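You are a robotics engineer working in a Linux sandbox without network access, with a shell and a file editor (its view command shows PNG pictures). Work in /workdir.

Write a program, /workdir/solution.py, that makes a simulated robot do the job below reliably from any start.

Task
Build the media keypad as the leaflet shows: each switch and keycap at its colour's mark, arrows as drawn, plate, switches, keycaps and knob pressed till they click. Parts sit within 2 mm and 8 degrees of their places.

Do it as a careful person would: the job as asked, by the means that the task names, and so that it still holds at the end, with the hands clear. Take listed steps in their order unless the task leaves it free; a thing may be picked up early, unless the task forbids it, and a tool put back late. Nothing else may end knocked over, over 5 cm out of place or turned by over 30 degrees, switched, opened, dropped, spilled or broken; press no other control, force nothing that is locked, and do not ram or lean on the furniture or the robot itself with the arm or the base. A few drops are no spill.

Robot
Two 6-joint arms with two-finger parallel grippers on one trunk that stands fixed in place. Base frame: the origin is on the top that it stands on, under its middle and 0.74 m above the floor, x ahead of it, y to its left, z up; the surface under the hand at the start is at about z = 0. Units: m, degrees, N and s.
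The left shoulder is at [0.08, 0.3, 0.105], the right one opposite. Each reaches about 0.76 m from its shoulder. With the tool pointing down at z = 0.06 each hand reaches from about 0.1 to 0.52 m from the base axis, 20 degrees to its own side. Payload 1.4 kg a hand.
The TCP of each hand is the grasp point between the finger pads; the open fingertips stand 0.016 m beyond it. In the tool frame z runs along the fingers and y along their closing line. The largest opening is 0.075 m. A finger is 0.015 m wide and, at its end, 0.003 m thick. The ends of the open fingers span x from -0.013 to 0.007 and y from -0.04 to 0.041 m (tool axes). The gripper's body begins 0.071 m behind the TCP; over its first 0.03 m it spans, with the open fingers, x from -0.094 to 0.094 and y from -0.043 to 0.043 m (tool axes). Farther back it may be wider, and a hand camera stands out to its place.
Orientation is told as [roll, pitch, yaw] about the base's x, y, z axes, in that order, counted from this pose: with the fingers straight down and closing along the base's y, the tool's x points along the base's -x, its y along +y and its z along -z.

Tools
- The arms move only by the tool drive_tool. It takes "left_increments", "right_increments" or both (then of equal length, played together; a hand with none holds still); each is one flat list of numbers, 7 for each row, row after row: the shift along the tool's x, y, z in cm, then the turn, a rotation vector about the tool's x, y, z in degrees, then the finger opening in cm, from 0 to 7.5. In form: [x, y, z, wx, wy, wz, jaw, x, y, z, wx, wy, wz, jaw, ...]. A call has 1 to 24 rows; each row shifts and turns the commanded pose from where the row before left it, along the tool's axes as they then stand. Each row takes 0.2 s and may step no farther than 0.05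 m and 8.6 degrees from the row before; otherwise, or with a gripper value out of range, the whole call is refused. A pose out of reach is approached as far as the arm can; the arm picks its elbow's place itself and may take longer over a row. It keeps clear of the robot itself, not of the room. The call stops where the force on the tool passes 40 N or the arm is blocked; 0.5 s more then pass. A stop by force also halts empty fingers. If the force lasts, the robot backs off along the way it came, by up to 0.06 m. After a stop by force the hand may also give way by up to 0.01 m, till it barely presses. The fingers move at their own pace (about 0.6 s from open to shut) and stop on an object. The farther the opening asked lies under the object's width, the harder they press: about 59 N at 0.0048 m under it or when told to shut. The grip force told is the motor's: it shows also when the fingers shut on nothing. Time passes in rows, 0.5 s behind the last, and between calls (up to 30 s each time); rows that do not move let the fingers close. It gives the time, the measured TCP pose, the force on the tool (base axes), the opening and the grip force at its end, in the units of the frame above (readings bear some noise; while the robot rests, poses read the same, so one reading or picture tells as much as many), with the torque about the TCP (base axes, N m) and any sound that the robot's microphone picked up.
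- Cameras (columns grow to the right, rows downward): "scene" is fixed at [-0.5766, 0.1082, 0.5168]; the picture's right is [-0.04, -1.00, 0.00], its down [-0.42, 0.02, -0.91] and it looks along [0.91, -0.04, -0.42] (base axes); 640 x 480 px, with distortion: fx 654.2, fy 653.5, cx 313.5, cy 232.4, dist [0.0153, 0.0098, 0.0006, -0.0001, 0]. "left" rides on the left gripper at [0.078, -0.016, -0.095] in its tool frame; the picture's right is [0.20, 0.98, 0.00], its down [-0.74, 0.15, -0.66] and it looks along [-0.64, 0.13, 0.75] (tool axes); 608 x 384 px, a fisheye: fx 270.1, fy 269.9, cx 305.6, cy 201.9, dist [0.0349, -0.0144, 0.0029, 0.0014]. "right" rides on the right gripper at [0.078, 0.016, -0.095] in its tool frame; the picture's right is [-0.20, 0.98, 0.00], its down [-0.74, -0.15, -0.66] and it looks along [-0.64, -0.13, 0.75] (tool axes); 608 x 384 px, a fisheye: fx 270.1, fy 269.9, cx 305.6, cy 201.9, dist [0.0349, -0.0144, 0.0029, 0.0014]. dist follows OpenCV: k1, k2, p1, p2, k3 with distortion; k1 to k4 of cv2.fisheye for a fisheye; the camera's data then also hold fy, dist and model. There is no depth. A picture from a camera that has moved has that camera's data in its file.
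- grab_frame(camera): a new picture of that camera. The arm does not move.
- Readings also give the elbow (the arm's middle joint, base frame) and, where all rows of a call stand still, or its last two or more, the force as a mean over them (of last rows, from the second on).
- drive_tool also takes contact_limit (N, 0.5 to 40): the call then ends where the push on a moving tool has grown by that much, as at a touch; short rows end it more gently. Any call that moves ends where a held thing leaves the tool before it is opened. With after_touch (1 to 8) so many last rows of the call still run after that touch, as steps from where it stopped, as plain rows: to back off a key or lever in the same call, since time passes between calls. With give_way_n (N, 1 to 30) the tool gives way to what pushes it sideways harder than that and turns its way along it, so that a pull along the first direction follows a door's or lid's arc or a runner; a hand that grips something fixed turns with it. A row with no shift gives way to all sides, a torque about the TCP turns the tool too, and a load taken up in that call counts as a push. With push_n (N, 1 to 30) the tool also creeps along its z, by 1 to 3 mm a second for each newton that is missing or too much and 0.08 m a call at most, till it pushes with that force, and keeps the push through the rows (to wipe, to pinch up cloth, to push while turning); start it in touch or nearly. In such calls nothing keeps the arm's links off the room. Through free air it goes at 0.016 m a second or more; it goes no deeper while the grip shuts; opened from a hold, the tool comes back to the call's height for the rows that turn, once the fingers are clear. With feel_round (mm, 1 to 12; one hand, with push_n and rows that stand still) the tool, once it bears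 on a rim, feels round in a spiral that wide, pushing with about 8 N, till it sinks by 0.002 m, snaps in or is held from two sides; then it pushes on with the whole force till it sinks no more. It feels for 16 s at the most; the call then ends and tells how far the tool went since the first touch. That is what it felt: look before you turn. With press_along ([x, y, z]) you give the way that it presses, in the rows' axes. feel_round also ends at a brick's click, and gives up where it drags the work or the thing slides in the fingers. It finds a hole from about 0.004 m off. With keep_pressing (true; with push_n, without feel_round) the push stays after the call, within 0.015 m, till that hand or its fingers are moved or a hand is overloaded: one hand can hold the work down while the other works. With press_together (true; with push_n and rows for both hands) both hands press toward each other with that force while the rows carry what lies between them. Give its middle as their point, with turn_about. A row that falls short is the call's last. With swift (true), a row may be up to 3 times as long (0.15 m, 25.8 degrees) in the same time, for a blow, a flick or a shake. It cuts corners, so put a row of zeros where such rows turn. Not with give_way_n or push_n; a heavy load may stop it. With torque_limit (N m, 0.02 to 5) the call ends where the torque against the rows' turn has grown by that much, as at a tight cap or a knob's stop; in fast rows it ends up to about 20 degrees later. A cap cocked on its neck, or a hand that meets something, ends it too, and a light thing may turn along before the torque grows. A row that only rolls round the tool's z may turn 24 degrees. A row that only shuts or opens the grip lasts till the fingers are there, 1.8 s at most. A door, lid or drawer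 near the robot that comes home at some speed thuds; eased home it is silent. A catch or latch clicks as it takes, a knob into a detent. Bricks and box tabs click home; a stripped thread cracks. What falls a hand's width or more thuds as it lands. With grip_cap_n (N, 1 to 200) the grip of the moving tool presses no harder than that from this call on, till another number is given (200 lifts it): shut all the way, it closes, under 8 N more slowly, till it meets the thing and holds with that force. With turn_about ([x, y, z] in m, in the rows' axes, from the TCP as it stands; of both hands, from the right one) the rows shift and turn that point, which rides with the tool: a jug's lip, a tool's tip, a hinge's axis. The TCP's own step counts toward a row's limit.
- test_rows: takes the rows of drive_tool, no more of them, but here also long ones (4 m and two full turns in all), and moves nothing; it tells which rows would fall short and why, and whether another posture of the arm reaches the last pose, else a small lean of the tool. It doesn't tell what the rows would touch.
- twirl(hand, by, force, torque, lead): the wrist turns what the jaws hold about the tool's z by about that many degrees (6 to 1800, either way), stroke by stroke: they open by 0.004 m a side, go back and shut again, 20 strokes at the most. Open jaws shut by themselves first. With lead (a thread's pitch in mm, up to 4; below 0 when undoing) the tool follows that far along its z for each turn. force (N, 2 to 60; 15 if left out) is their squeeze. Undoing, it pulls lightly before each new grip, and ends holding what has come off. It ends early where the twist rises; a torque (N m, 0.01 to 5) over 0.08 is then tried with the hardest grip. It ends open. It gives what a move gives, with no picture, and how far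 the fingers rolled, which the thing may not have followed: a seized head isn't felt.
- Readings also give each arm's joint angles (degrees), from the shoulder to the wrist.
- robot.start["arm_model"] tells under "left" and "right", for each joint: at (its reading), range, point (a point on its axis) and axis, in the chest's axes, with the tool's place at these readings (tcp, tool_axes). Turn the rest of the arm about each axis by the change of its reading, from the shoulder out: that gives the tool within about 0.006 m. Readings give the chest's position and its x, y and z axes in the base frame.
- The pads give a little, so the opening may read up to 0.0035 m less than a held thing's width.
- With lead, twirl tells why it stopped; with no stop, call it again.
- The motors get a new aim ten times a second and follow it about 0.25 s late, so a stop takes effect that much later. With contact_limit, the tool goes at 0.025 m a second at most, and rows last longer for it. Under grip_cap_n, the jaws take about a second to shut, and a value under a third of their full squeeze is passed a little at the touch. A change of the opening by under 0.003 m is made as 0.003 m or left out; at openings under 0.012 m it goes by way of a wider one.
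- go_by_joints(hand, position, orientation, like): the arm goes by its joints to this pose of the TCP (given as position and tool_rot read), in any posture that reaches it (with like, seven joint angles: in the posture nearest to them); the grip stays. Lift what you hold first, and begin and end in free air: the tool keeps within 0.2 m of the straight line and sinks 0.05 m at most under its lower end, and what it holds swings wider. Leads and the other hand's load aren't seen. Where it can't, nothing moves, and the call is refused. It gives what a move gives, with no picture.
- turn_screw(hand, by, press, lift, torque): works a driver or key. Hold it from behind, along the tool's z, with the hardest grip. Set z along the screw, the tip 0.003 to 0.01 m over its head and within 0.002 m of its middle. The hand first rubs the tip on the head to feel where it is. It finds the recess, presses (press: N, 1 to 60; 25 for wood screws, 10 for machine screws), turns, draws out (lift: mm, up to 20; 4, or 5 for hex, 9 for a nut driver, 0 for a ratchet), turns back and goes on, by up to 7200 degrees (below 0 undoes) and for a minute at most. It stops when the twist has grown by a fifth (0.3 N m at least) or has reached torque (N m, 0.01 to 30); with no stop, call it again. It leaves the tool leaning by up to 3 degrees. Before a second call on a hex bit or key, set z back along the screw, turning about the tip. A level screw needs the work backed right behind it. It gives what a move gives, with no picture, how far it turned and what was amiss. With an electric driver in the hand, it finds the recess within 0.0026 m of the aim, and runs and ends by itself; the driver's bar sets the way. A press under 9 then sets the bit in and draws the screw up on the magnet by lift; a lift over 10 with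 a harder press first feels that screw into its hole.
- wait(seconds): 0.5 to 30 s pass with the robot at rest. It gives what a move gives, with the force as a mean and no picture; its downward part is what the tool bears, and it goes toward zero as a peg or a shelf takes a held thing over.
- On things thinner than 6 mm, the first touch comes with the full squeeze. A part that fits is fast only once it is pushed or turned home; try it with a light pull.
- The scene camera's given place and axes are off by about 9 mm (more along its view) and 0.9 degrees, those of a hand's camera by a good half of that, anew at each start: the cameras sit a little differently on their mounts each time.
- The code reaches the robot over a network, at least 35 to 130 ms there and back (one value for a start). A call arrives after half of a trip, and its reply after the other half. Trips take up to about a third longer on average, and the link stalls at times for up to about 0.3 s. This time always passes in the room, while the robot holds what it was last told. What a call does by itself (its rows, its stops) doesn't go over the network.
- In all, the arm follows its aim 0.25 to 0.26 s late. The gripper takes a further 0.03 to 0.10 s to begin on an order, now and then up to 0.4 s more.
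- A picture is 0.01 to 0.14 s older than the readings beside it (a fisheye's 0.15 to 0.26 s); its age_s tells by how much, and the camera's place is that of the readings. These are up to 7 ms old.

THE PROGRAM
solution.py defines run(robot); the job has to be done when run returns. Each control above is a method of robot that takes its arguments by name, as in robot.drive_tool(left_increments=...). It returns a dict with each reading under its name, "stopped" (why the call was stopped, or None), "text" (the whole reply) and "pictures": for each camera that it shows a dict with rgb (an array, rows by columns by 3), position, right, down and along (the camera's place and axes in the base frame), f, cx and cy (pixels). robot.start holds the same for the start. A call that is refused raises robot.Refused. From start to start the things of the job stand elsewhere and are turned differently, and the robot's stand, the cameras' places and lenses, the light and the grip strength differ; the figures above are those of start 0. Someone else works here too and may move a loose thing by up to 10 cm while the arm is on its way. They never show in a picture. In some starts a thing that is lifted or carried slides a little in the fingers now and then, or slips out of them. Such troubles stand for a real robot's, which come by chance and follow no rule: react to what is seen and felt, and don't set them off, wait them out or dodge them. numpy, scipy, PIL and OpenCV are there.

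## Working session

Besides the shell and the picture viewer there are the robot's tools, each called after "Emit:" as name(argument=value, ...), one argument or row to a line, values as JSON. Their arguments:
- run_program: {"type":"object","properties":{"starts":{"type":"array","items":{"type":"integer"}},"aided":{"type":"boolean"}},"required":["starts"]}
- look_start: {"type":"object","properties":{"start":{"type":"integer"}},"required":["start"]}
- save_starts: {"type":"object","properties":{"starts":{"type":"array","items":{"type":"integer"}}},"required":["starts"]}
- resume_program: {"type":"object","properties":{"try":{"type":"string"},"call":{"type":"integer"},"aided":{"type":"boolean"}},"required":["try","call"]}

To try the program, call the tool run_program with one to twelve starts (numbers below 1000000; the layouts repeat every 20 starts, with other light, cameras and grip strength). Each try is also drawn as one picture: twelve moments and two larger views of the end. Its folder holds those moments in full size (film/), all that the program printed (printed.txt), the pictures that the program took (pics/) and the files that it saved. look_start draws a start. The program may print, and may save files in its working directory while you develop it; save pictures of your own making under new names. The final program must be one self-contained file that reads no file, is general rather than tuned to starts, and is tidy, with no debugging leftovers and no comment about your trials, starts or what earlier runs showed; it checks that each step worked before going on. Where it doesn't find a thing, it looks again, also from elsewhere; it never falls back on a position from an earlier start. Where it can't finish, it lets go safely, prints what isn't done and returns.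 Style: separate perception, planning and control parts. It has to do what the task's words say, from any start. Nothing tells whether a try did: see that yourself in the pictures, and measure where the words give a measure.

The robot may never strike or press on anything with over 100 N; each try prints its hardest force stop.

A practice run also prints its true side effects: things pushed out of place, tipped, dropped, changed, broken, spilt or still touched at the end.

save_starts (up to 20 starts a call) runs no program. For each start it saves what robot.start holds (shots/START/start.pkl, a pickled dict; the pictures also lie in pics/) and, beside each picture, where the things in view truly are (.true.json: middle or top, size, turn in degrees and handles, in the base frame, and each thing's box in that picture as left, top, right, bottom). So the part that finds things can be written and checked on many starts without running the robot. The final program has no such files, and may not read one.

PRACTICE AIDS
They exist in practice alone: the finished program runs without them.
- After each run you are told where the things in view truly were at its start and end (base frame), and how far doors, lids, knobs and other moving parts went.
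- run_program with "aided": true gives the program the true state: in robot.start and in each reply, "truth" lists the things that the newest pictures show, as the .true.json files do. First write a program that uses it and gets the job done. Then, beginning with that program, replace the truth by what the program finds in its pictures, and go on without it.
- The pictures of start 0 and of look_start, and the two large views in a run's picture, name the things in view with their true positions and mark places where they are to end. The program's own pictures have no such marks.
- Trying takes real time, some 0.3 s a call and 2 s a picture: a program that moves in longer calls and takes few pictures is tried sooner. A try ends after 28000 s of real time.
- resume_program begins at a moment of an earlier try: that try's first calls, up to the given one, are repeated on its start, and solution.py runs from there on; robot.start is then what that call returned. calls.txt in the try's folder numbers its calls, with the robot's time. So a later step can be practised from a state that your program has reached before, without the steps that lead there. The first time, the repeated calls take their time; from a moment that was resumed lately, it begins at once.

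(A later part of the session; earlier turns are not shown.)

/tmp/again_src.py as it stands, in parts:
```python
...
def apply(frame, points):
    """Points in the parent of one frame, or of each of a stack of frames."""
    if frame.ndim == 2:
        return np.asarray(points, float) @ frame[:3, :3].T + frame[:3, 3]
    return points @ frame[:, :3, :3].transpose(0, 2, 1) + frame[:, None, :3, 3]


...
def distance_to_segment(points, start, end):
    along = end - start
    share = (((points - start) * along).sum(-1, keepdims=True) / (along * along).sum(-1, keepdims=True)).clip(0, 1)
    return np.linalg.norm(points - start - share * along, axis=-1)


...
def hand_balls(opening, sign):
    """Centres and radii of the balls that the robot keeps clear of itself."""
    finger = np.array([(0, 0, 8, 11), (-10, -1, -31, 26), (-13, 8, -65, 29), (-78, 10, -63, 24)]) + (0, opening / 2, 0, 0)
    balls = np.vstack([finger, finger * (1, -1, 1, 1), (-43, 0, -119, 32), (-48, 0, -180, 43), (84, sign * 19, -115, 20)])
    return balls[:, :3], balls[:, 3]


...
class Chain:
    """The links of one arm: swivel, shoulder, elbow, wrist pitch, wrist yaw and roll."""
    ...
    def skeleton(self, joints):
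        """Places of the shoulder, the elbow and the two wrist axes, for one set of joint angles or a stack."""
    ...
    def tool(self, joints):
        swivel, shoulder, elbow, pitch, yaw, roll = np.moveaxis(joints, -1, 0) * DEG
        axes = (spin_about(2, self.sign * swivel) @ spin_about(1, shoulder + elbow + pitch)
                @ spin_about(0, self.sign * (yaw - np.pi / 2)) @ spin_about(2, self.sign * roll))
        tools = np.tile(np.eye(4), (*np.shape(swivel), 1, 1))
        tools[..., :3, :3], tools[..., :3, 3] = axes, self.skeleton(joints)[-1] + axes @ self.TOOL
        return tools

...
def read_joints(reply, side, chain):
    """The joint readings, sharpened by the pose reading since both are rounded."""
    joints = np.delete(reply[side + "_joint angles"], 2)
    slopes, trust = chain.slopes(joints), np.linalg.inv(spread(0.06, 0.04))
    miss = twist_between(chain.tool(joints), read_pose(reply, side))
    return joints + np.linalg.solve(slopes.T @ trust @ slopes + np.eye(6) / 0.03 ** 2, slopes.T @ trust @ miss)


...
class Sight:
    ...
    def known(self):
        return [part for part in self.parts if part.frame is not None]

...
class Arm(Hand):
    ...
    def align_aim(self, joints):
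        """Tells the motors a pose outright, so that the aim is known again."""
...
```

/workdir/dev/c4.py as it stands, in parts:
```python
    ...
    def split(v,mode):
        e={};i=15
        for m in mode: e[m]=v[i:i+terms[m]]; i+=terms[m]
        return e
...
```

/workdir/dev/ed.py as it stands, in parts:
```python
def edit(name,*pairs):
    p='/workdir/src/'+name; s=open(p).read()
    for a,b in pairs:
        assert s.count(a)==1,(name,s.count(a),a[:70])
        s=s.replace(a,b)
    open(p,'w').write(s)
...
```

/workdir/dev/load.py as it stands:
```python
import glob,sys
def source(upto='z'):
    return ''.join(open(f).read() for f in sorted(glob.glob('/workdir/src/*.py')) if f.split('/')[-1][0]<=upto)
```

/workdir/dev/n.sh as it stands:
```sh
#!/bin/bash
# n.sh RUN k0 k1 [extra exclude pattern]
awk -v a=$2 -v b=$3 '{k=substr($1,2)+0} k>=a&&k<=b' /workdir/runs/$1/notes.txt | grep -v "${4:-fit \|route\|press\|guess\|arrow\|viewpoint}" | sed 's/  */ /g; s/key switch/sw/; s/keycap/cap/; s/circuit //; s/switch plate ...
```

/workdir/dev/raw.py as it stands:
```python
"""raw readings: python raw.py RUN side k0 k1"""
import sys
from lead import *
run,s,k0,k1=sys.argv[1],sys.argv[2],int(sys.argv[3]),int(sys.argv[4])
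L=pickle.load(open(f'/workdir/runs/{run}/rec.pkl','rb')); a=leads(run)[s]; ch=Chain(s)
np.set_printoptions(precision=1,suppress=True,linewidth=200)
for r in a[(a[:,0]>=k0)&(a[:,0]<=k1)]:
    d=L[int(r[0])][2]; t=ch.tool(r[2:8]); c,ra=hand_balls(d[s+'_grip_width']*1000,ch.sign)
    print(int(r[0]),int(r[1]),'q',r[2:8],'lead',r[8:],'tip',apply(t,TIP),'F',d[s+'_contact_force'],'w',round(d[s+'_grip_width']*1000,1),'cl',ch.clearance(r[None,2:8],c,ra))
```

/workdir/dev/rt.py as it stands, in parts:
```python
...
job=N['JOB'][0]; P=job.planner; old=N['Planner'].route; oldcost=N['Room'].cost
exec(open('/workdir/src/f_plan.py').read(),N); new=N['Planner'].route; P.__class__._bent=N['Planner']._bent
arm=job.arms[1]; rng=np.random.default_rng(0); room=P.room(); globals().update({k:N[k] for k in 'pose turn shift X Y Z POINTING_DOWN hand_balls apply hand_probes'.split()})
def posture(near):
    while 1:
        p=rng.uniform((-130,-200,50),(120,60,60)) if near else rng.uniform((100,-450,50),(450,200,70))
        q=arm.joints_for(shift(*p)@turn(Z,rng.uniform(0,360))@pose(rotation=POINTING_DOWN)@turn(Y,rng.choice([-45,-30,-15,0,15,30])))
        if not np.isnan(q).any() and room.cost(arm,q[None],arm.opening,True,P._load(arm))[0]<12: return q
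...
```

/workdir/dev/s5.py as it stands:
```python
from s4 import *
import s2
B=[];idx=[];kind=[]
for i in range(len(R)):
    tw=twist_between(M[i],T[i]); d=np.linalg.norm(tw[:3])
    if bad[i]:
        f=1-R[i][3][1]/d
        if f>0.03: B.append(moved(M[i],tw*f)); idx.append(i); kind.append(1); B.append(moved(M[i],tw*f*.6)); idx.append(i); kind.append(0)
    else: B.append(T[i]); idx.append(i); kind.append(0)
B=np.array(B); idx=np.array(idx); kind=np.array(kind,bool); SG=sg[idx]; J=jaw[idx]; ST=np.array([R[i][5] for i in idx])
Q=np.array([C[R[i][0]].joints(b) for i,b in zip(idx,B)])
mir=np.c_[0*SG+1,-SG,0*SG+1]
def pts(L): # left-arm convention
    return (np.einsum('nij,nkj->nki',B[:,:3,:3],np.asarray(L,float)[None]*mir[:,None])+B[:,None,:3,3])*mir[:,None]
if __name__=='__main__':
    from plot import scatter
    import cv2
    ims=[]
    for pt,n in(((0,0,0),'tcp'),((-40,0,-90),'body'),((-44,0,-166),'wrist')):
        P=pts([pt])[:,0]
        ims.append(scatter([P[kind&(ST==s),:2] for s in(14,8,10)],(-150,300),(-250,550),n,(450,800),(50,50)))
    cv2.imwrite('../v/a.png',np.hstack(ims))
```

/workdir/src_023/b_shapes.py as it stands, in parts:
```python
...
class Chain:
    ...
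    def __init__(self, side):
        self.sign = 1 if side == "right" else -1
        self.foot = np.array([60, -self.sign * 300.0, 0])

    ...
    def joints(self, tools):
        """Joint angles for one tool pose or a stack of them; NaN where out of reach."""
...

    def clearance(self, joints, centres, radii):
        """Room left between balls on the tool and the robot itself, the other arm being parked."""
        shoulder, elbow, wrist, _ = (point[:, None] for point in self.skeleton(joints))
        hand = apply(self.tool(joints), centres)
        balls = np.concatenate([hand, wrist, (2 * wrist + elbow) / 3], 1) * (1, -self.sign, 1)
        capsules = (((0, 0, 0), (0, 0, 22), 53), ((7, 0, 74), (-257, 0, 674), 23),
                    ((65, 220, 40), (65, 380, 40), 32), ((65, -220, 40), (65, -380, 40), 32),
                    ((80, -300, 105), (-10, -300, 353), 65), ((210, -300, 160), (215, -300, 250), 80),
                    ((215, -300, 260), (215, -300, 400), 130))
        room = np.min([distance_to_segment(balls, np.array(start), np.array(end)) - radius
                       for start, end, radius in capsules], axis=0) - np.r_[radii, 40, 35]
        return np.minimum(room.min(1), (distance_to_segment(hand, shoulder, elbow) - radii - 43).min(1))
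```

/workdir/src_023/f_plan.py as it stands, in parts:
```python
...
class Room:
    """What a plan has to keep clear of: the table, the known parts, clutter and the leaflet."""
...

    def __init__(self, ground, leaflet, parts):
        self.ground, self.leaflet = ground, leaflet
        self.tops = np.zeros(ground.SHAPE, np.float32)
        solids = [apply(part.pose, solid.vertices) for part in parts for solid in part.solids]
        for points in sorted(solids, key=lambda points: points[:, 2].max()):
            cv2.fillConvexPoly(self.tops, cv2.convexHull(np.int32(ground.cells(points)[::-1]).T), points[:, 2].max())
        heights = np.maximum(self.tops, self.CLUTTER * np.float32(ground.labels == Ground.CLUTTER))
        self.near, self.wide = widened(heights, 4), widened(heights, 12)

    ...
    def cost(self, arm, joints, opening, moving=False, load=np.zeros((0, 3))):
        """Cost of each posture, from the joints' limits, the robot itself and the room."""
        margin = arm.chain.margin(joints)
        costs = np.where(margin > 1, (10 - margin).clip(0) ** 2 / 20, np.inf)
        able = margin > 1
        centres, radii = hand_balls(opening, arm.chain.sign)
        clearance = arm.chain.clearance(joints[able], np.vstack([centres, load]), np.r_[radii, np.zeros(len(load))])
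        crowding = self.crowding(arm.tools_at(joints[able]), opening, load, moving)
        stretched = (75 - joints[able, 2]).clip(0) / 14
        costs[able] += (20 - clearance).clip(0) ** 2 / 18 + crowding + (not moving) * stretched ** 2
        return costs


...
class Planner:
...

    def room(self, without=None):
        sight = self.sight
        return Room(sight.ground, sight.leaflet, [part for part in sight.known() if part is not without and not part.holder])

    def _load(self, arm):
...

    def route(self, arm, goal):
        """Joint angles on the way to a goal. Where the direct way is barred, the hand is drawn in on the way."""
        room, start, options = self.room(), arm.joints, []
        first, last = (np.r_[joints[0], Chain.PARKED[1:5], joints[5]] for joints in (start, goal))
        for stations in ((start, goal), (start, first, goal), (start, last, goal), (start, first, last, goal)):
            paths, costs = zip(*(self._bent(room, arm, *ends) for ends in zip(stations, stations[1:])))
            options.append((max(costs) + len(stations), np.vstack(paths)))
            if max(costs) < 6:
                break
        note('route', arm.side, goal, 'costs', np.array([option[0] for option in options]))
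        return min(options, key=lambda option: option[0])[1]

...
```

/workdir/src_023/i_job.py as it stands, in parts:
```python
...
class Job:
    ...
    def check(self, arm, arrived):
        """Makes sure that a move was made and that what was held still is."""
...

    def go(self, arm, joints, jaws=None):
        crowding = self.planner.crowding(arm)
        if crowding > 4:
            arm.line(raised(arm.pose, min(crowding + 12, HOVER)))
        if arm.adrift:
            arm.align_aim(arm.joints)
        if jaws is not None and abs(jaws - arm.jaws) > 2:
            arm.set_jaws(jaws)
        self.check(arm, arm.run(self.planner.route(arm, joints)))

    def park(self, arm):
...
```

View /workdir/start0/pics/000_scene.png

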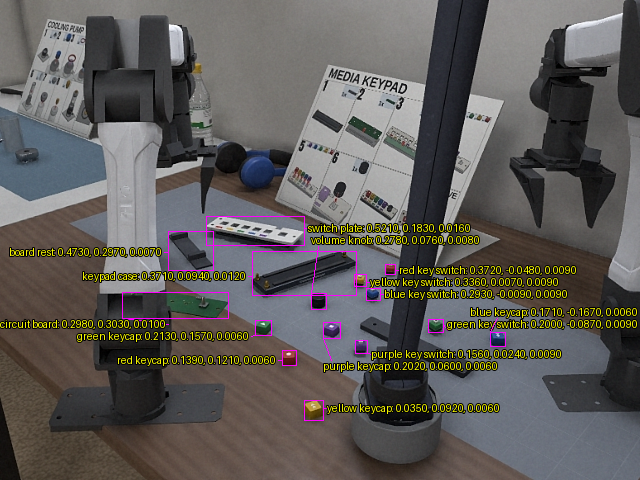

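```bash
cd /workdir/dev; cat s7.py | head -40; cat > t_a.py <<'E'
from lead import *
import glob,re
np.set_printoptions(precision=0,suppress=True,linewidth=220)
caps=(((0, 0, 0), (0, 0, 22), 53), ((7, 0, 74), (-257, 0, 674), 23),
                    ((65, 220, 40), (65, 380, 40), 32), ((65, -220, 40), (65, -380, 40), 32),
                    ((80, -300, 105), (-10, -300, 353), 65), ((210, -300, 160), (215, -300, 250), 80),
                    ((215, -300, 260), (215, -300, 400), 130))
for run in '019_start43 019_start48 019_start56 020_start65 020_start71 018_start49 016_start10 016_start7 023_start89 023_start96'.split():
    L=pickle.load(open(f'/workdir/runs/{run}/rec.pkl','rb')); last=None
    for k,(name,kw,d) in enumerate(L):
        if 'refused' in d or "robot's body" not in d.get('text',''): continue
        s='left' if 'left_increments' in kw else 'right'; ch=Chain(s); q=read_joints(d,s,ch)
        if last is not None and np.abs(q-last).max()<3: continue
        last=q
        w=d[s+'_grip_width']*1000; c,ra=hand_balls(w,ch.sign)
        sh,el,wr,w2=ch.skeleton(q); hand=apply(ch.tool(q),c)
        balls=np.vstack([hand,wr,(2*wr+el)/3])*(1,-ch.sign,1); R=np.r_[ra,40,35]
        room=np.array([distance_to_segment(balls,np.array(a),np.array(b))-r-R for a,b,r in caps])
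        own=distance_to_segment(hand,sh,el)-ra-43
        i,j=np.unravel_index(room.argmin(),room.shape)
        print(run,k,s,q,'w',round(w),'caps',room.min(1)[:4],'ball',room.argmin(1)[:4],'own',round(own.min()),own.argmin())
E
python t_a.py
```

```text
from s5 import *
from collections import Counter
rad=np.c_[np.cos(Q[:,0]*DEG),-np.sin(Q[:,0]*DEG),0*SG]; ft=np.array([60,300,0.])
sh=ft+20*rad+105*Z; el=sh+264*(rad*np.sin(Q[:,1:2]*DEG)+Z*np.cos(Q[:,1:2]*DEG))
sl=(Q[:,1:2]+Q[:,2:3]-13.77)*DEG; wr=el+252*(rad*np.sin(sl)+Z*np.cos(sl))
def sg2(P,a,b):
    a=np.broadcast_to(a,P[:,0].shape); b=np.broadcast_to(b,P[:,0].shape); return seg(P,a,b)
F=np.array([(6.9,2.8,15.5),(-3.9,2.8,15.5),(-15.7,0,2.6),(7,7.5,-11.7),(-28.7,4,-11.7),(7,16,-33),(-47,6,-33),(7,25,-54),(-66,8,-54),(7,25,-78),(-86,12,-78),(-40,18,-78)])+(0,37.5,0)
F=np.vstack([F,F*(1,-1,1)]); F=np.c_[F,np.zeros(len(F))]
S0=np.array([(-75,25,-88,15),(-5,25,-88,15),(-44,0,-120,32),(-44,0,-170,35),(82,-16,-108,18),(40,-8,-108,12)],float); SYM=[0,1]
O0=np.array([50,0,100, 52, 35,85,30,62, 60,20, 30,5,78,-.4, 35])
def points(S):
    S=np.vstack([S,S[SYM]*(1,-1,1,1),F])
    P=(np.einsum('nij,nkj->nki',B[:,:3,:3],S[None,:,:3]*mir[:,None])+B[:,None,:3,3])*mir[:,None]
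    return P,S[:,3]
def clear(p):
    O=p[:15]; P,r=points(p[15:].reshape(-1,4))
    P=np.concatenate([P,wr[:,None],(wr*.7+el*.3)[:,None]],1); r=np.r_[r,O[14],O[14]]
    A=P.copy(); A[...,1]=np.abs(A[...,1])
    d=[sg2(P,ft+O[1]*Z,ft+O[2]*Z)-O[0],sg2(P,sh,el)-O[3],sg2(A,np.array([O[7],300-O[5],O[6]]),np.array([O[7],300+O[5],O[6]]))-O[4],
       sg2(P,-Z,O[9]*Z)-O[8],sg2(P,np.array([O[11],0,O[12]]),np.array([O[11]+O[13]*600,0,O[12]+600]))-O[10]]
    d=np.array(d)-r; d[1,:,-1]=99; return d
p0=np.r_[O0,S0.ravel()]
def res(p,w,s):
    c=clear(p).min((0,2)); c=np.where(kind,c,np.minimum(c,0))/s
    return np.r_[np.sign(c)*np.sqrt(np.log1p(c*c)),(p-p0)/np.r_[[20]*13,.2,5,[w]*S0.size]]
if __name__=='__main__':
    p=p0.copy()
    for s in (10,4): p=least_squares(res,p,args=(5,s),max_nfev=25).x
    cc=clear(p); c=cc.min((0,2)); print(p[:15].round(2).tolist()); print(p[15:].reshape(-1,4))
    wh=cc.min(2).argmin(0)
    for k in range(5): m=kind&(wh==k); print(k,m.sum(),m.any() and np.percentile(c[m],[2,10,25,50,75,90,98]),'free viol',np.sort(c[~kind&(wh==k)&(c<-3)])[:10],Counter(cc[k,m].argmin(1).tolist()).most_common(8))
    for i in np.flatnonzero(kind&(c>12)): print(round(c[i]),wh[i],B[i,:3,3]*mir[i],Q[i])
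    pickle.dump(p,open('scp.pkl','wb'))
019_start43 450 left [ 16. -21. 137.  46.  89.  -4.] w 17 caps [250. 262.  75. 431.] ball [10 10 10  6] own 15 10
019_start48 357 right [ 80. -37. 144.  81. 131. 108.] w 31 caps [102. 112.  36. 325.] ball [10 10  5 10] own 0 6
019_start48 372 right [ 81. -41. 145.  80. 134. 107.] w 31 caps [106. 116.  40. 330.] ball [10 10  5 10] own 0 6
019_start56 766 right [129.  29.  82.  77.  98. -37.] w 17 caps [ 51.   5. 215. 240.] ball [ 4 10 10  5] own 120 10
020_start65 573 right [-71. -13. 141.  73.  76.  27.] w 29 caps [304. 332.  11. 523.] ball [ 4  4  5 10] own 5 6
020_start65 597 right [-69. -10. 138.  76.  79.  24.] w 29 caps [302. 329.  12. 525.] ball [4 4 5 4] own 6 5
020_start65 622 right [-65. -25. 139.  75.  80.  30.] w 29 caps [313. 313.  24. 502.] ball [ 4 10  4 10] own 6 5
020_start65 630 right [ 40. -24. 141.  72.  96. -39.] w 29 caps [178. 191.  34. 366.] ball [3 3 0 3] own 4 2
020_start65 673 right [ 42. -20. 140.  76. 104. -30.] w 29 caps [186. 201.  37. 376.] ball [3 3 0 3] own 2 2
020_start65 681 right [-58. -19. 138.  77.  80.  35.] w 29 caps [298. 319.  28. 503.] ball [ 4 10  4 10] own 4 5
020_start65 689 right [ -21.  -37.  139.   83.   79. -108.] w 29 caps [264. 273.  40. 464.] ball [3 3 0 3] own 5 1
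020_start65 697 right [-67. -11. 139.  75.  76.  28.] w 29 caps [299. 325.  20. 518.] ball [4 4 5 4] own 7 6
020_start65 705 right [ 42. -12. 140.  78. 105. -33.] w 29 caps [185. 203.  32. 374.] ball [3 3 0 9] own 0 2
020_start65 730 right [-18. -37. 138.  83.  78. -96.] w 29 caps [262. 270.  37. 457.] ball [3 3 0 3] own -1 1
020_start65 739 right [ 46. -13. 145.  75. 109. -47.] w 29 caps [185. 197.  17. 364.] ball [3 9 3 9] own -5 2
020_start65 747 right [-40. -39. 138.  77.  93.  53.] w 29 caps [277. 277.  39. 454.] ball [10 10  4 10] own 2 5
020_start65 754 right [-19. -41. 140.  81.  77. -97.] w 29 caps [260. 269.  41. 457.] ball [3 3 0 3] own 1 1
020_start65 762 right [-47. -39. 140.  74.  88.  53.] w 29 caps [289. 291.  42. 466.] ball [10 10  4 10] own 4 6
020_start65 770 right [ -24.  -42.  141.   81.   74. -100.] w 29 caps [263. 272.  42. 460.] ball [3 3 0 3] own 0 2
020_start65 778 right [-74.   6. 136.  79.  75.  19.] w 29 caps [298. 324.   7. 520.] ball [4 4 5 4] own 8 5
020_start65 852 right [-65. -27. 139.  75.  84.  40.] w 29 caps [313. 322.  21. 505.] ball [ 4 10  4 10] own 5 6
020_start65 877 right [-63. -24. 139.  74.  80.  30.] w 29 caps [310. 311.  25. 499.] ball [10 10  4 10] own 7 6
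020_start65 898 right [-64. -28. 140.  74.  82.  37.] w 29 caps [313. 315.  26. 500.] ball [10 10  4 10] own 6 6
020_start71 719 right [ 84.  35.  81.  52.  61. -73.] w 32 caps [ 76.  89. 280.   1.] ball [ 2  2 10  5] own 197 9
018_start49 681 right [ 111.  -15.  128.   66.   77. -103.] w 17 caps [ 39.  34.  94. 255.] ball [ 4  6  1 10] own 106 3
016_start10 34 left [ 31. -27. 140.  68.  88. -60.] w 26 caps [190. 200.  60. 371.] ball [7 7 5 7] own 24 6
016_start10 299 right [  4. -30. 138.  71.  90.  46.] w 30 caps [206. 198.  57. 387.] ball [10 10  4 10] own 20 6
016_start7 404 left [ 48. -33. 143.  38.  83.  -9.] w 13 caps [166. 176.  46. 311.] ball [ 5  6 10  7] own 3 10
023_start89 574 right [109. -11. 130.  69. 105. -99.] w 17 caps [ 55.  47.  71. 257.] ball [5 6 3 6] own 79 3
023_start96 625 right [125.  -6. 100.  82. 103. -62.] w 17 caps [100.  15. 171. 274.] ball [4 6 0 4] own 143 10
023_start96 649 right [124.  -8. 103.  82. 101. -64.] w 17 caps [ 93.  24. 154. 278.] ball [4 6 0 4] own 140 2
```

```bash
cd /workdir/dev; cat > t_a.py <<'E'
from lead import *
np.set_printoptions(precision=0,suppress=True,linewidth=220)
ch=Chain('right')
for q in ([111,-15,128,66,77,-103],[109.5,-11,129.7,69.3,105.2,-99.5],[108.4,-10.9,129,69.3,105.3,-99.7],[125.1,-5.9,99.8,82.4,102.5,-62.4],[124.3,-7.8,103.7,82,101,-64.1],[129,29,82,77,98,-37]):
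    q=np.array(q,float); T=ch.tool(q)
    print(q,'skeleton',*ch.skeleton(q))
    for w in (17,75):
        c,ra=hand_balls(w,ch.sign); hand=apply(T,c)
        print('  w',w,'pole',distance_to_segment(hand,np.array((7,0,74)),np.array((-257,0,674)))-23-ra,'foot',distance_to_segment(hand,np.array((0,0,0)),np.array((0,0,22)))-53-ra)
    print('  ',hand[[0,2,3,4,6,7,8,9,10]].tolist() and [tuple(h.round().astype(int)) for h in hand[[0,2,3,4,6,7,8,9,10]]])
E
python t_a.py | sed 's/np.int64//g'; cat s5.py | head -30; cat s1.py | head -40
```

```text
[ 111.  -15.  128.   66.   77. -103.] skeleton [  53. -281.  105.] [  77. -345.  360.] [ -12. -113.  320.] [ -12. -111.  245.]
  w 17 pole [ 73.  59.  64. 107.  61.  47.  35.  81.  61.  60.  85.] foot [ 50.  58.  82. 129.  39.  50.  67. 116. 127. 167. 108.]
  w 75 pole [ 96.  83.  91. 130.  45.  26.  12.  65.  61.  60.  85.] foot [ 72.  76.  99. 143.  25.  38.  59. 110. 127. 167. 108.]
   [((6), (-129), (64)), ((16), (-139), (137)), ((-36), (-176), (149)), ((-35), (-67), (69)), ((-34), (-63), (143)), ((-88), (-98), (155)), ((-22), (-114), (199)), ((-13), (-113), (260)), ((90), (-60), (167))]
[ 110.  -11.  130.   69.  105. -100.] skeleton [  53. -281.  105.] [  70. -329.  364.] [-11. -99. 299.] [  -8. -109.  225.]
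  w 17 pole [ 92.  73.  80. 100.  76.  58.  47.  67.  63.  53. 129.] foot [ 76.  68.  89. 100.  59.  55.  62.  71. 108. 147. 160.]
  w 75 pole [121. 102. 109. 126.  49.  29.  18.  44.  63.  53. 129.] foot [104.  95. 114. 125.  32.  30.  41.  52. 108. 147. 160.]
   [((97), (-126), (76)), ((69), (-136), (144)), ((17), (-171), (128)), ((62), (-61), (63)), ((26), (-58), (128)), ((-28), (-89), (111)), ((7), (-110), (181)), ((-15), (-110), (238)), ((122), (-62), (210))]
[ 108.  -11.  129.   69.  105. -100.] skeleton [  54. -281.  105.] [  69. -328.  364.] [ -8. -96. 302.] [  -5. -106.  228.]
  w 17 pole [ 92.  72.  79.  96.  75.  57.  46.  63.  61.  52. 133.] foot [ 76.  69.  89.  98.  60.  56.  63.  69. 109. 148. 164.]
  w 75 pole [120. 101. 108. 123.  48.  28.  18.  39.  61.  52. 133.] foot [104.  95. 114. 123.  33.  31.  43.  50. 109. 148. 164.]
   [((100), (-123), (78)), ((72), (-133), (147)), ((19), (-167), (130)), ((65), (-57), (66)), ((30), (-54), (131)), ((-25), (-84), (113)), ((10), (-107), (183)), ((-12), (-107), (240)), ((126), (-61), (213))]
[125.  -6. 100.  82. 102. -62.] skeleton [  48. -284.  105.] [  64. -306.  368.] [ -79. -103.  411.] [-82. -99. 336.]
  w 17 pole [ 41.  33.  46.  61.  25.  18.  15.  28.  36.  38. 122.] foot [103. 126. 158. 173. 100. 123. 153. 167. 208. 258. 230.]
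  w 75 pole [ 69.  61.  74.  88.  -1.  -8. -11.   7.  36.  38. 122.] foot [113. 134. 166. 181.  97. 121. 153. 167. 208. 258. 230.]
   [((-9), (-100), (168)), ((-31), (-122), (236)), ((-94), (-131), (223)), ((-19), (-26), (180)), ((-43), (-33), (250)), ((-107), (-38), (238)), ((-74), (-90), (291)), ((-87), (-102), (350)), ((54), (-94), (305))]
[124.  -8. 104.  82. 101. -64.] skeleton [  49. -283.  105.] [  69. -313.  367.] [ -72. -107.  401.] [ -73. -104.  327.]
  w 17 pole [ 53.  43.  56.  70.  36.  29.  24.  37.  44.  44. 128.] foot [ 99. 120. 152. 167.  93. 116. 144. 158. 199. 249. 223.]
  w 75 pole [ 81.  71.  84.  97.   9.   1.  -2.  13.  44.  44. 128.] foot [112. 131. 163. 177.  87. 110. 141. 155. 199. 249. 223.]
   [((-1), (-112), (159)), ((-22), (-131), (227)), ((-85), (-141), (215)), ((-12), (-38), (167)), ((-36), (-42), (238)), ((-100), (-48), (226)), ((-66), (-98), (281)), ((-79), (-107), (340)), ((62), (-99), (294))]
[129.  29.  82.  77.  98. -37.] skeleton [  47. -284.  105.] [ -33. -185.  336.] [-191.    9.  304.] [-184.    1.  230.]
  w 17 pole [ 78.  63.  59. 124.  72.  58.  49. 117.  66.  47.   5.] foot [ 57.  73. 100. 148.  52.  70.  93. 142. 153. 196. 124.]
  w 75 pole [ 92.  76.  74. 134.  68.  55.  49. 118.  66.  47.   5.] foot [ 70.  84. 110. 156.  49.  67.  92. 141. 153. 196. 124.]
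   [((-117), (-49), (67)), ((-145), (-52), (136)), ((-207), (-39), (122)), ((-100), (24), (69)), ((-124), (37), (139)), ((-186), (53), (124)), ((-174), (0), (185)), ((-191), (3), (243)), ((-56), (-48), (205))]
from s4 import *
import s2
B=[];idx=[];kind=[]
for i in range(len(R)):
    tw=twist_between(M[i],T[i]); d=np.linalg.norm(tw[:3])
    if bad[i]:
        f=1-R[i][3][1]/d
        if f>0.03: B.append(moved(M[i],tw*f)); idx.append(i); kind.append(1); B.append(moved(M[i],tw*f*.6)); idx.append(i); kind.append(0)
    else: B.append(T[i]); idx.append(i); kind.append(0)
B=np.array(B); idx=np.array(idx); kind=np.array(kind,bool); SG=sg[idx]; J=jaw[idx]; ST=np.array([R[i][5] for i in idx])
Q=np.array([C[R[i][0]].joints(b) for i,b in zip(idx,B)])
mir=np.c_[0*SG+1,-SG,0*SG+1]
def pts(L): # left-arm convention
    return (np.einsum('nij,nkj->nki',B[:,:3,:3],np.asarray(L,float)[None]*mir[:,None])+B[:,None,:3,3])*mir[:,None]
if __name__=='__main__':
    from plot import scatter
    import cv2
    ims=[]
    for pt,n in(((0,0,0),'tcp'),((-40,0,-90),'body'),((-44,0,-166),'wrist')):
        P=pts([pt])[:,0]
        ims.append(scatter([P[kind&(ST==s),:2] for s in(14,8,10)],(-150,300),(-250,550),n,(450,800),(50,50)))
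    cv2.imwrite('../v/a.png',np.hstack(ims))
import pickle,re,numpy as np
from load import *
exec(source('b')); np.set_printoptions(suppress=True,linewidth=200,precision=1)
D=[]
for s in (14,8,10):
    for side,q,j,t,pk in pickle.load(open(f'../runs/015_start{s}/log.pkl','rb')):
        D.append((side,q,j,t,s))
from collections import Counter
print(Counter(re.sub(r'[\d.]+ (m|deg)','# \\1',d[3])[:230] for d in D).most_common(12))
rows=[]
for side,q,j,t,s in D:
    m=re.search(r'row 3: ([^;]*); short by ([\d.]+) m and ([\d.]+) deg',t)
    rows.append((side,q,j,(m.group(1),float(m.group(2))*1000,float(m.group(3))) if m else None,'row 2' in t,s))
pickle.dump(rows,open('sc.pkl','wb'))
print(Counter((r[3] and r[3][0],r[4]) for r in rows))
print([ (r[3][1:]) for r in rows if r[3]][:60])
```

```bash
cd /workdir/dev; cat ed.py; python - <<'E'
from ed import *
edit('b_shapes.py',
('''    def clearance(self, joints, centres, radii):
        """Room left between balls on the tool and the robot itself, the other arm being parked."""''',
'''    def clearance(self, joints, centres, radii, berth=0):
        """Room left between balls on the tool and the robot itself, with a berth round its pole and the other arm parked."""'''),
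('(((0, 0, 0), (0, 0, 22), 53), ((7, 0, 74), (-257, 0, 674), 23),','(((0, 0, 0), (0, 0, 22), 53 + berth), ((7, 0, 74), (-257, 0, 674), 23 + berth),'))
edit('f_plan.py',
('''    def __init__(self, ground, leaflet, parts):
        self.ground, self.leaflet = ground, leaflet
''','''    def __init__(self, ground, leaflet, parts, berth):
        self.ground, self.leaflet, self.berth = ground, leaflet, berth
'''),
('''        clearance = arm.chain.clearance(joints[able], np.vstack([centres, load]), np.r_[radii, np.zeros(len(load))])
''','''        centres, radii = np.vstack([centres, load]), np.r_[radii, np.zeros(len(load))]
        clearance = arm.chain.clearance(joints[able], centres, radii, self.berth)
'''),
('''    def room(self, without=None):
        sight = self.sight
        return Room(sight.ground, sight.leaflet, [part for part in sight.known() if part is not without and not part.holder])
''','''    def room(self, without=None, berth=0):
        lying = [part for part in self.sight.known() if part is not without and not part.holder]
        return Room(self.sight.ground, self.sight.leaflet, lying, berth)
'''),
('''    def route(self, arm, goal):''','''    def route(self, arm, goal, berth):'''),
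('''self.room(), arm.joints, []''','''self.room(berth=berth), arm.joints, []'''))
edit('i_job.py',
('''    def go(self, arm, joints, jaws=None):
''','''    def go(self, arm, joints, jaws=None):
        """Takes an arm to a posture. Where the robot bars the way, its pole is given a wider berth."""
'''),
('''        self.check(arm, arm.run(self.planner.route(arm, joints)))
''','''        for berth in (0, 30, 55):
            arrived = arm.run(self.planner.route(arm, joints, berth))
            if arrived or arm.reply["stopped"]:
                break
            arm.align_aim(arm.joints)
        self.check(arm, arrived)
'''))
E
cat rt.py; cd ..; dev/n.sh 023_start99 0 2000 | grep -n -B6 -A2 "follow its aim" | head -70
```

```text
def edit(name,*pairs):
    p='/workdir/src/'+name; s=open(p).read()
    for a,b in pairs:
        assert s.count(a)==1,(name,s.count(a),a[:70])
        s=s.replace(a,b)
    open(p,'w').write(s)
def between(name,start,end,new):
    p='/workdir/src/'+name; s=open(p).read()
    assert s.count(start)==1,(start,s.count(start)); i=s.index(start); j=s.index(end,i)
    open(p,'w').write(s[:i]+new+s[j:])
"""route test: old against new planner in the state of a recorded run"""
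import sys,time,types
from again import *
N=again('019_start56',764); N['QUIET'][0]=10**9
job=N['JOB'][0]; P=job.planner; old=N['Planner'].route; oldcost=N['Room'].cost
exec(open('/workdir/src/f_plan.py').read(),N); new=N['Planner'].route; P.__class__._bent=N['Planner']._bent
arm=job.arms[1]; rng=np.random.default_rng(0); room=P.room(); globals().update({k:N[k] for k in 'pose turn shift X Y Z POINTING_DOWN hand_balls apply hand_probes'.split()})
def posture(near):
    while 1:
        p=rng.uniform((-130,-200,50),(120,60,60)) if near else rng.uniform((100,-450,50),(450,200,70))
        q=arm.joints_for(shift(*p)@turn(Z,rng.uniform(0,360))@pose(rotation=POINTING_DOWN)@turn(Y,rng.choice([-45,-30,-15,0,15,30])))
        if not np.isnan(q).any() and room.cost(arm,q[None],arm.opening,True,P._load(arm))[0]<12: return q
def judge(q0,path):
    pts=np.vstack([np.linspace(a,b,12) for a,b in zip([q0,*path],path)])
    c=arm.chain.clearance(pts,*hand_balls(arm.opening,arm.chain.sign)); return c.min()-min(c[0],c[-1],12)
pairs=[(arm.joints.copy(),posture(0)) for _ in range(20)]+[(posture(1),posture(0)) for _ in range(40)]+[(posture(0),posture(1)) for _ in range(20)]+[(posture(0),posture(0)) for _ in range(20)]
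for name,f in (('old',old),('new',new)):
    out=[]; t=time.time()
    for a,b in pairs:
        arm.joints=a; path=f(P,arm,b); path=path[1::2] if name=='old' else path
        out.append(judge(a,path))
    out=np.array(out); print(name,'%.2fs each'%((time.time()-t)/len(pairs)),[((o<-2).sum(),(o<-8).sum(),o.min().round()) for o in (out[:20],out[20:60],out[60:80],out[80:])])
import pickle
pickle.dump((pairs,),open('/tmp/pairs.pkl','wb'))
a,b=pairs[0]; arm.joints=a; path=new(P,arm,b); print(a,b)
for q in path: print(q.round(),arm.tools_at(q)[:3,3].round(),arm.chain.clearance(q[None],*hand_balls(arm.opening,1)).round(),room.cost(arm,q[None],arm.opening,True,P._load(arm)).round())
32-[205 305] FOUND purple sw [ 478.1 -327.9 4.6] yaw -130 tilt 5 | true [ 474. -333. 14.] yaw -45 tilt 0
33-[213 313] GRIP red sw 14.5 [-0.93 0.55 -0.56]
34-[216 316] HELD red sw 14.5 [-2.4 -0.5 0.8 1.2 -2.6 -0.4]
35-[216 316] leg red sw right cost 1.26 0.0 tilt 12.48 to [ 187.18 -269.84 14.96] SEAT
36-[220 322] FOUND green cap [ 297.4 -257.8 -1.4] yaw 4 tilt 1 | true [ 296. -257. 6.] yaw 1 tilt 0
37-[232 336] TRY red sw [0. 0.] True [-1.7 1.2 1.9 2.7 3. -0. ] F [-0.9 -1. 5.9]
38:[245 349] HITCH the right hand does not follow its aim
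39-[245 349] leg red sw right cost 8.26 0.0 tilt 12.4 to [ 187.11 -268.94 14.78] SEAT
40:[259 364] HITCH the right hand does not follow its aim
41-[259 364] leg red sw right cost 19.1 0.0 tilt 11.19 to [ 187.1 -268.88 14.78] SEAT
42:[271 377] HITCH the right hand does not follow its aim
43-[271 377] leg red sw right cost 20.74 0.0 tilt 10.59 to [300. 0. 0.] STOPOVER
44-[283 393] leg red sw right cost 6.24 4.77 tilt 15.0 to [ 187.17 -268.7 14.61] SEAT
--
65-[415 548] HELD green sw 14.5 [-1.2 -0.5 0.8 1.3 -1.8 0.1]
66-[415 548] leg green sw right cost 10.93 0.0 tilt 13.21 to [ 216.04 -233.33 15.13] SEAT
67-[429 567] TRY green sw [0. 0.] True [-1.5 0.4 2. 0.3 2.4 0.1] F [-0.6 0.6 6. ]
68-[445 584] TRY green sw [0. 0.] True [-0.9 0.4 2.1 0.7 2.2 -0. ] F [-1.1 0.5 5.6]
69-[460 601] TRY green sw [0.9 0. ] True [-1.8 0.1 2.6 0.8 2. -0. ] F [-1.3 -1.2 5.6]
70-[472 614] TRY green sw [0. 0.9] True [-1.1 -0.1 2.7 -0.2 2.3 -0.1] F [-2.1 -0.6 5.7]
71:[484 626] HITCH the right hand does not follow its aim
72-[484 626] leg green sw right cost 21.2 0.0 tilt 16.48 to [300. 0. 0.] STOPOVER
73-[497 646] leg green sw right cost 3.6 1.01 tilt 0.0 to [ 216.23 -232.69 14.91] SEAT
```

```bash
cd /workdir; dev/n.sh 023_start99 216 272 "guess\|arrow" | cut -c1-150 | head -70; cd dev; python raw.py 023_start99 right 226 260 | cut -c1-150
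```

```text
[216 316] fit red sw len 156 sup 0.89 like 0.00 m 12.1 
[216 316] fit blue sw len 165 sup 0.94 like 0.00 m 4.5 
[216 316] fit purple sw len 123 sup 0.84 like 0.00 m 5.2 
[216 316] fit purple cap len 127 sup 1.00 like 0.00 m 2.9 
[216 316] HELD red sw 14.5 [-2.4 -0.5 0.8 1.2 -2.6 -0.4]
[216 316] leg red sw right cost 1.26 0.0 tilt 12.48 to [ 187.18 -269.84 14.96] SEAT
[216 316] route right [ 10.96 -34.49 137.16 69.28 98.65 51.15] costs [2.]
[220 322] fit red sw len 148 sup 0.89 like 0.00 m 9.8 
[220 322] fit case len 1298 sup 0.93 like 0.00 m 9.1 
[220 322] FOUND green cap [ 297.4 -257.8 -1.4] yaw 4 tilt 1 | true [ 296. -257. 6.] yaw 1 tilt 0
[223 325] fit red sw len 153 sup 0.79 like 0.00 m 2.4 
[223 325] fit red sw len 151 sup 0.86 like 0.00 m 1.0 r0.13
[223 325] fit case len 1190 sup 0.95 like 0.00 m 1.8 
[226 327] fit red sw len 122 sup 0.70 like 0.00 m 1.7 
[226 327] fit red sw len 117 sup 0.76 like 0.00 m 3.2 r0.13
[226 327] fit red sw len 80 sup 0.82 like 0.00 m 5.3 r0.20
[226 327] fit red sw len 122 sup 0.81 like 0.00 m 5.1 r0.20
[226 327] fit red sw len 99 sup 0.70 like 0.00 m 6.3 r0.22
[226 327] fit red sw len 120 sup 0.81 like 0.00 m 20.0 r0.22
[226 327] fit case len 1184 sup 0.91 like 0.00 m 7.6 
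[232 336] TRY red sw [0. 0.] True [-1.7 1.2 1.9 2.7 3. -0. ] F [-0.9 -1. 5.9]
[233 337] press 6.0 [0.1 0.3 7.2] 0
[234 338] press 9.7 [ 0.6 -0.7 12.6] 0
[235 339] press 13.4 [ 0.6 0. 15. ] 0
[236 340] press 17.1 [-0.3 0.2 17.9] 0
[237 341] press 20.8 [ 0.4 -0.2 21.4] 0
[241 344] fit red sw len 119 sup 0.75 like 0.00 m 0.7 
[241 344] fit red sw len 123 sup 0.77 like 0.00 m 2.3 r0.13
[241 344] fit red sw len 90 sup 0.82 like 0.00 m 10.7 r0.20
[241 344] fit red sw len 119 sup 0.75 like 0.00 m 5.6 r0.20
[241 344] fit case len 1185 sup 0.90 like 0.00 m 6.8 
[245 349] HITCH the right hand does not follow its aim
[245 349] leg red sw right cost 8.26 0.0 tilt 12.4 to [ 187.11 -268.94 14.78] SEAT
[246 351] route right [ 11.26 -35.19 137.51 69.17 98.46 51.93] costs [2.]
[250 355] fit red sw len 147 sup 0.83 like 0.00 m 6.5 
[250 355] fit case len 1282 sup 0.93 like 0.00 m 0.6 
[250 355] fit green cap len 94 sup 1.00 like 0.00 m 1.1 
[253 358] fit red sw len 152 sup 0.79 like 0.00 m 1.3 
[253 358] fit red sw len 124 sup 0.77 like 0.00 m 1.7 r0.13
[253 358] fit case len 1196 sup 0.93 like 0.00 m 2.4 
[256 360] fit red sw len 122 sup 0.73 like 0.00 m 1.6 
[256 360] fit red sw len 117 sup 0.74 like 0.00 m 1.0 r0.13
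[256 360] fit red sw len 91 sup 0.73 like 0.00 m 7.5 r0.20
[256 360] fit red sw len 124 sup 0.79 like 0.00 m 6.0 r0.20
[256 360] fit case len 1195 sup 0.92 like 0.00 m 0.4 
[259 364] HITCH the right hand does not follow its aim
[259 364] leg red sw right cost 19.1 0.0 tilt 11.19 to [ 187.1 -268.88 14.78] SEAT
[260 366] route right [ 10.12 -34.48 137.11 69.45 97.34 51.03] costs [2.]
[264 371] fit red sw len 144 sup 0.87 like 0.00 m 4.7 
[264 371] fit case len 1292 sup 0.93 like 0.00 m 1.7 
[264 371] fit green cap len 93 sup 1.00 like 0.00 m 0.5 
[267 374] fit red sw len 154 sup 0.79 like 0.00 m 0.4 
[267 374] fit red sw len 136 sup 0.88 like 0.00 m 0.4 r0.13
[267 374] fit case len 1178 sup 0.94 like 0.00 m 2.3 
[270 376] fit red sw len 129 sup 0.72 like 0.00 m 1.2 
[270 376] fit red sw len 130 sup 0.80 like 0.00 m 0.6 r0.13
[270 376] fit red sw len 85 sup 0.83 like 0.00 m 6.0 r0.20
[270 376] fit red sw len 130 sup 0.76 like 0.00 m 6.0 r0.20
[270 376] fit red sw len 107 sup 0.74 like 0.00 m 13.6 r0.22
[270 376] fit red sw len 131 sup 0.78 like 0.00 m 22.0 r0.22
[270 376] fit case len 1200 sup 0.91 like 0.00 m 1.9 
[271 377] HITCH the right hand does not follow its aim
[271 377] leg red sw right cost 20.74 0.0 tilt 10.59 to [300. 0. 0.] STOPOVER
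[272 380] route right [ 49.35 24.45 86.99 65.36 100.26 83.22] costs [2.]
227 3 q [ 11.4 -34.1 144.4  61.1  98.2  52.2] lead [-0.4 -0.   0.2  0.1 -0.3 -0.3] tip [ 189.1 -264.1   34.5] F [1.2, 0.5, -0.1] w 14.5 cl [26.8]
228 3 q [ 11.2 -34.  144.4  61.2  98.1  52. ] lead [-0.2 -0.1  0.1  0.1 -0.2 -0.1] tip [ 188.6 -264.5   34.3] F [0.8, 1.2, 0.4] w 14.5 cl [26.5]
229 3 q [ 11.2 -34.1 144.4  61.5  98.   52.1] lead [-0.2 -0.   0.2 -0.2 -0.1 -0.2] tip [ 187.3 -264.3   34.6] F [1.3, -0.2, 0.1] w 14.5 cl [25.6]
230 3 q [ 11.3 -34.  144.4  61.4  98.2  52.1] lead [-0.3 -0.1  0.2 -0.1 -0.  -0.2] tip [ 187.7 -264.6   34.4] F [0.4, -0.6, -0.7] w 14.5 cl [25.9]
231 3 q [ 11.2 -34.  144.4  61.3  98.1  51.9] lead [-0.2 -0.1  0.1  0.   0.  -0. ] tip [ 188.1 -264.7   34.3] F [-0.3, 0.4, -0.2] w 14.5 cl [26.1]
232 6 q [ 11.4 -29.7 143.8  61.6  98.3  52.1] lead [-0.4  1.   0.7 -0.3 -0.1 -0.2] tip [ 184.4 -265.5   28.5] F [-0.9, -1.0, 5.9] w 14.5 cl [27.6]
233 2 q [ 11.4 -29.7 143.8  61.6  98.3  52.1] lead [ 0.   0.6  1.3 -0.3  0.3  0.1] tip [ 184.3 -265.6   28.4] F [0.1, 0.3, 7.2] w 14.5 cl [27.6]
234 2 q [ 11.7 -29.5 143.9  61.6  98.6  52.4] lead [-0.4  0.7  2.  -0.6  0.2 -0.2] tip [ 184.1 -265.6   27.8] F [0.6, -0.7, 12.6] w 14.5 cl [27.6]
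235 2 q [ 11.7 -29.2 143.9  61.6  98.6  52.4] lead [ 0.   0.9  2.7 -0.9  0.6  0.2] tip [ 183.5 -265.8   27. ] F [0.6, 0.0, 15.0] w 14.5 cl [27.4]
236 2 q [ 11.5 -29.1 144.   61.5  98.6  52.4] lead [ 0.2  1.5  3.3 -1.3  0.7  0.2] tip [ 183.3 -266.3   26.6] F [-0.3, 0.2, 17.9] w 14.5 cl [27.2]
237 2 q [ 11.6 -29.1 144.   61.5  98.7  52.4] lead [-0.1  1.8  3.9 -1.6  0.8  0.3] tip [ 183.2 -266.2   26.5] F [0.4, -0.2, 21.4] w 14.5 cl [27.2]
238 2 q [ 11.4 -29.3 143.7  61.7  98.5  52.3] lead [ 0.2  0.2  0.3 -0.1  0.2  0.1] tip [ 184.5 -265.9   28.3] F [1.0, 0.8, 1.4] w 14.5 cl [28.1]
239 2 q [ 11.3 -34.7 144.6  61.9  98.4  52.1] lead [-0.  -0.4  0.3  0.2 -0.   0.1] tip [ 185.6 -265.8   34.5] F [1.0, -0.1, 1.4] w 14.5 cl [23.6]
240 1 q [ 11.3 -34.6 144.6  61.9  98.4  52.1] lead [ 0.  -0.4  0.3  0.2  0.   0.1] tip [ 185.5 -265.8   34.4] F [0.9, 0.0, 0.2] w 14.5 cl [23.6]
242 3 q [ 11.4 -34.9 144.6  61.2  98.3  52.1] lead [-0.1  0.1  0.1 -0.1 -0.1 -0. ] tip [ 188.6 -264.7   35. ] F [-0.8, -1.8, -0.8] w 14.5 cl [25.6]
243 3 q [ 11.2 -35.  144.7  61.2  98.   52.1] lead [ 0.1  0.2  0.1 -0.   0.2  0.1] tip [ 188.7 -264.    35.1] F [-0.2, -0.7, 0.0] w 14.5 cl [25.6]
244 3 q [ 11.2 -35.  144.7  61.2  98.2  51.9] lead [ 0.1  0.2  0.1 -0.1 -0.   0.2] tip [ 188.5 -264.7   35. ] F [0.5, -0.1, 0.3] w 14.5 cl [25.4]
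245 3 q [ 11.2 -34.9 144.7  61.2  98.2  51.9] lead [ 0.1  0.1  0.1 -0.  -0.   0.2] tip [ 188.5 -264.7   34.8] F [0.2, 0.3, 0.9] w 14.5 cl [25.5]
246 5 q [ 10.5 -35.6 136.1  70.5  98.1  51.2] lead [ 0.3 -0.  -0.7  0.4 -0.   0.3] tip [ 186.4 -266.9   73.5] F [-0.2, 0.5, -1.2] w 14.5 cl [34.9]
247 12 q [ 11.  -35.3 137.7  69.1  98.2  51.7] lead [ 0.4  0.3  0.2 -0.2  0.4  0.6] tip [ 185.8 -266.    66.1] F [-0.4, -0.2, 1.1] w 14.5 cl [31.8]
248 -1 q [ 10.8 -35.7 137.7  69.1  98.1  51.1] lead [ 0.4 -0.2  0.1 -0.1  0.1  0.2] tip [ 185.8 -266.5   66.7] F [1.4, 0.6, 1.5] w 14.5 cl [31.7]
249 1 q [ 11.  -35.7 137.7  69.1  98.2  51.1] lead [ 0.2 -0.2  0.1 -0.1  0.1  0.2] tip [ 185.8 -266.2   66.9] F [0.5, -0.7, 0.4] w 14.5 cl [31.8]
251 3 q [ 10.8 -34.8 141.9  64.8  97.7  51.3] lead [-0.4  0.5  0.2 -0.2 -0.6 -0.1] tip [ 185.3 -264.9   46.8] F [0.0, 0.5, 0.6] w 14.5 cl [26.]
252 1 q [ 10.8 -34.8 141.9  64.8  97.7  51.3] lead [-0.4  0.5  0.2 -0.2 -0.6 -0.1] tip [ 185.3 -264.9   46.8] F [-0.5, -0.2, 1.1] w 14.5 cl [26.]
254 2 q [ 10.3 -33.7 144.   62.4  97.2  51.2] lead [-0.2  0.2  0.5 -0.6 -0.3 -0.2] tip [ 184.5 -264.8   35.6] F [-0.3, 2.0, -0.2] w 14.5 cl [24.3]
255 1 q [ 10.3 -33.7 144.   62.4  97.2  51.2] lead [-0.2  0.2  0.5 -0.6 -0.3 -0.2] tip [ 184.5 -264.9   35.6] F [-0.1, 1.1, 0.9] w 14.5 cl [24.3]
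257 3 q [ 10.7 -33.8 144.   61.4  97.3  51.5] lead [-0.5  0.1  0.2  0.1 -0.2 -0.4] tip [ 188.6 -263.2   35.6] F [1.3, -0.5, 0.9] w 14.5 cl [27.1]
258 3 q [ 10.4 -33.7 144.   61.5  97.5  51.2] lead [-0.2  0.1  0.2  0.1 -0.  -0.1] tip [ 188.7 -264.7   35.6] F [0.0, 1.0, 0.5] w 14.5 cl [27.1]
259 3 q [ 10.7 -33.7 144.1  61.4  97.5  51.6] lead [-0.5  0.1  0.2  0.1 -0.1 -0.5] tip [ 188.6 -263.8   35.3] F [0.6, -0.7, 0.9] w 14.5 cl [27.]
260 5 q [ 10.3 -34.3 135.3  71.2  97.4  51.2] lead [-0.2 -0.2 -0.5 -0.  -0.1 -0.3] tip [ 185.8 -265.4   74.9] F [-1.0, 0.2, -1.8] w 14.5 cl [36.9]
```

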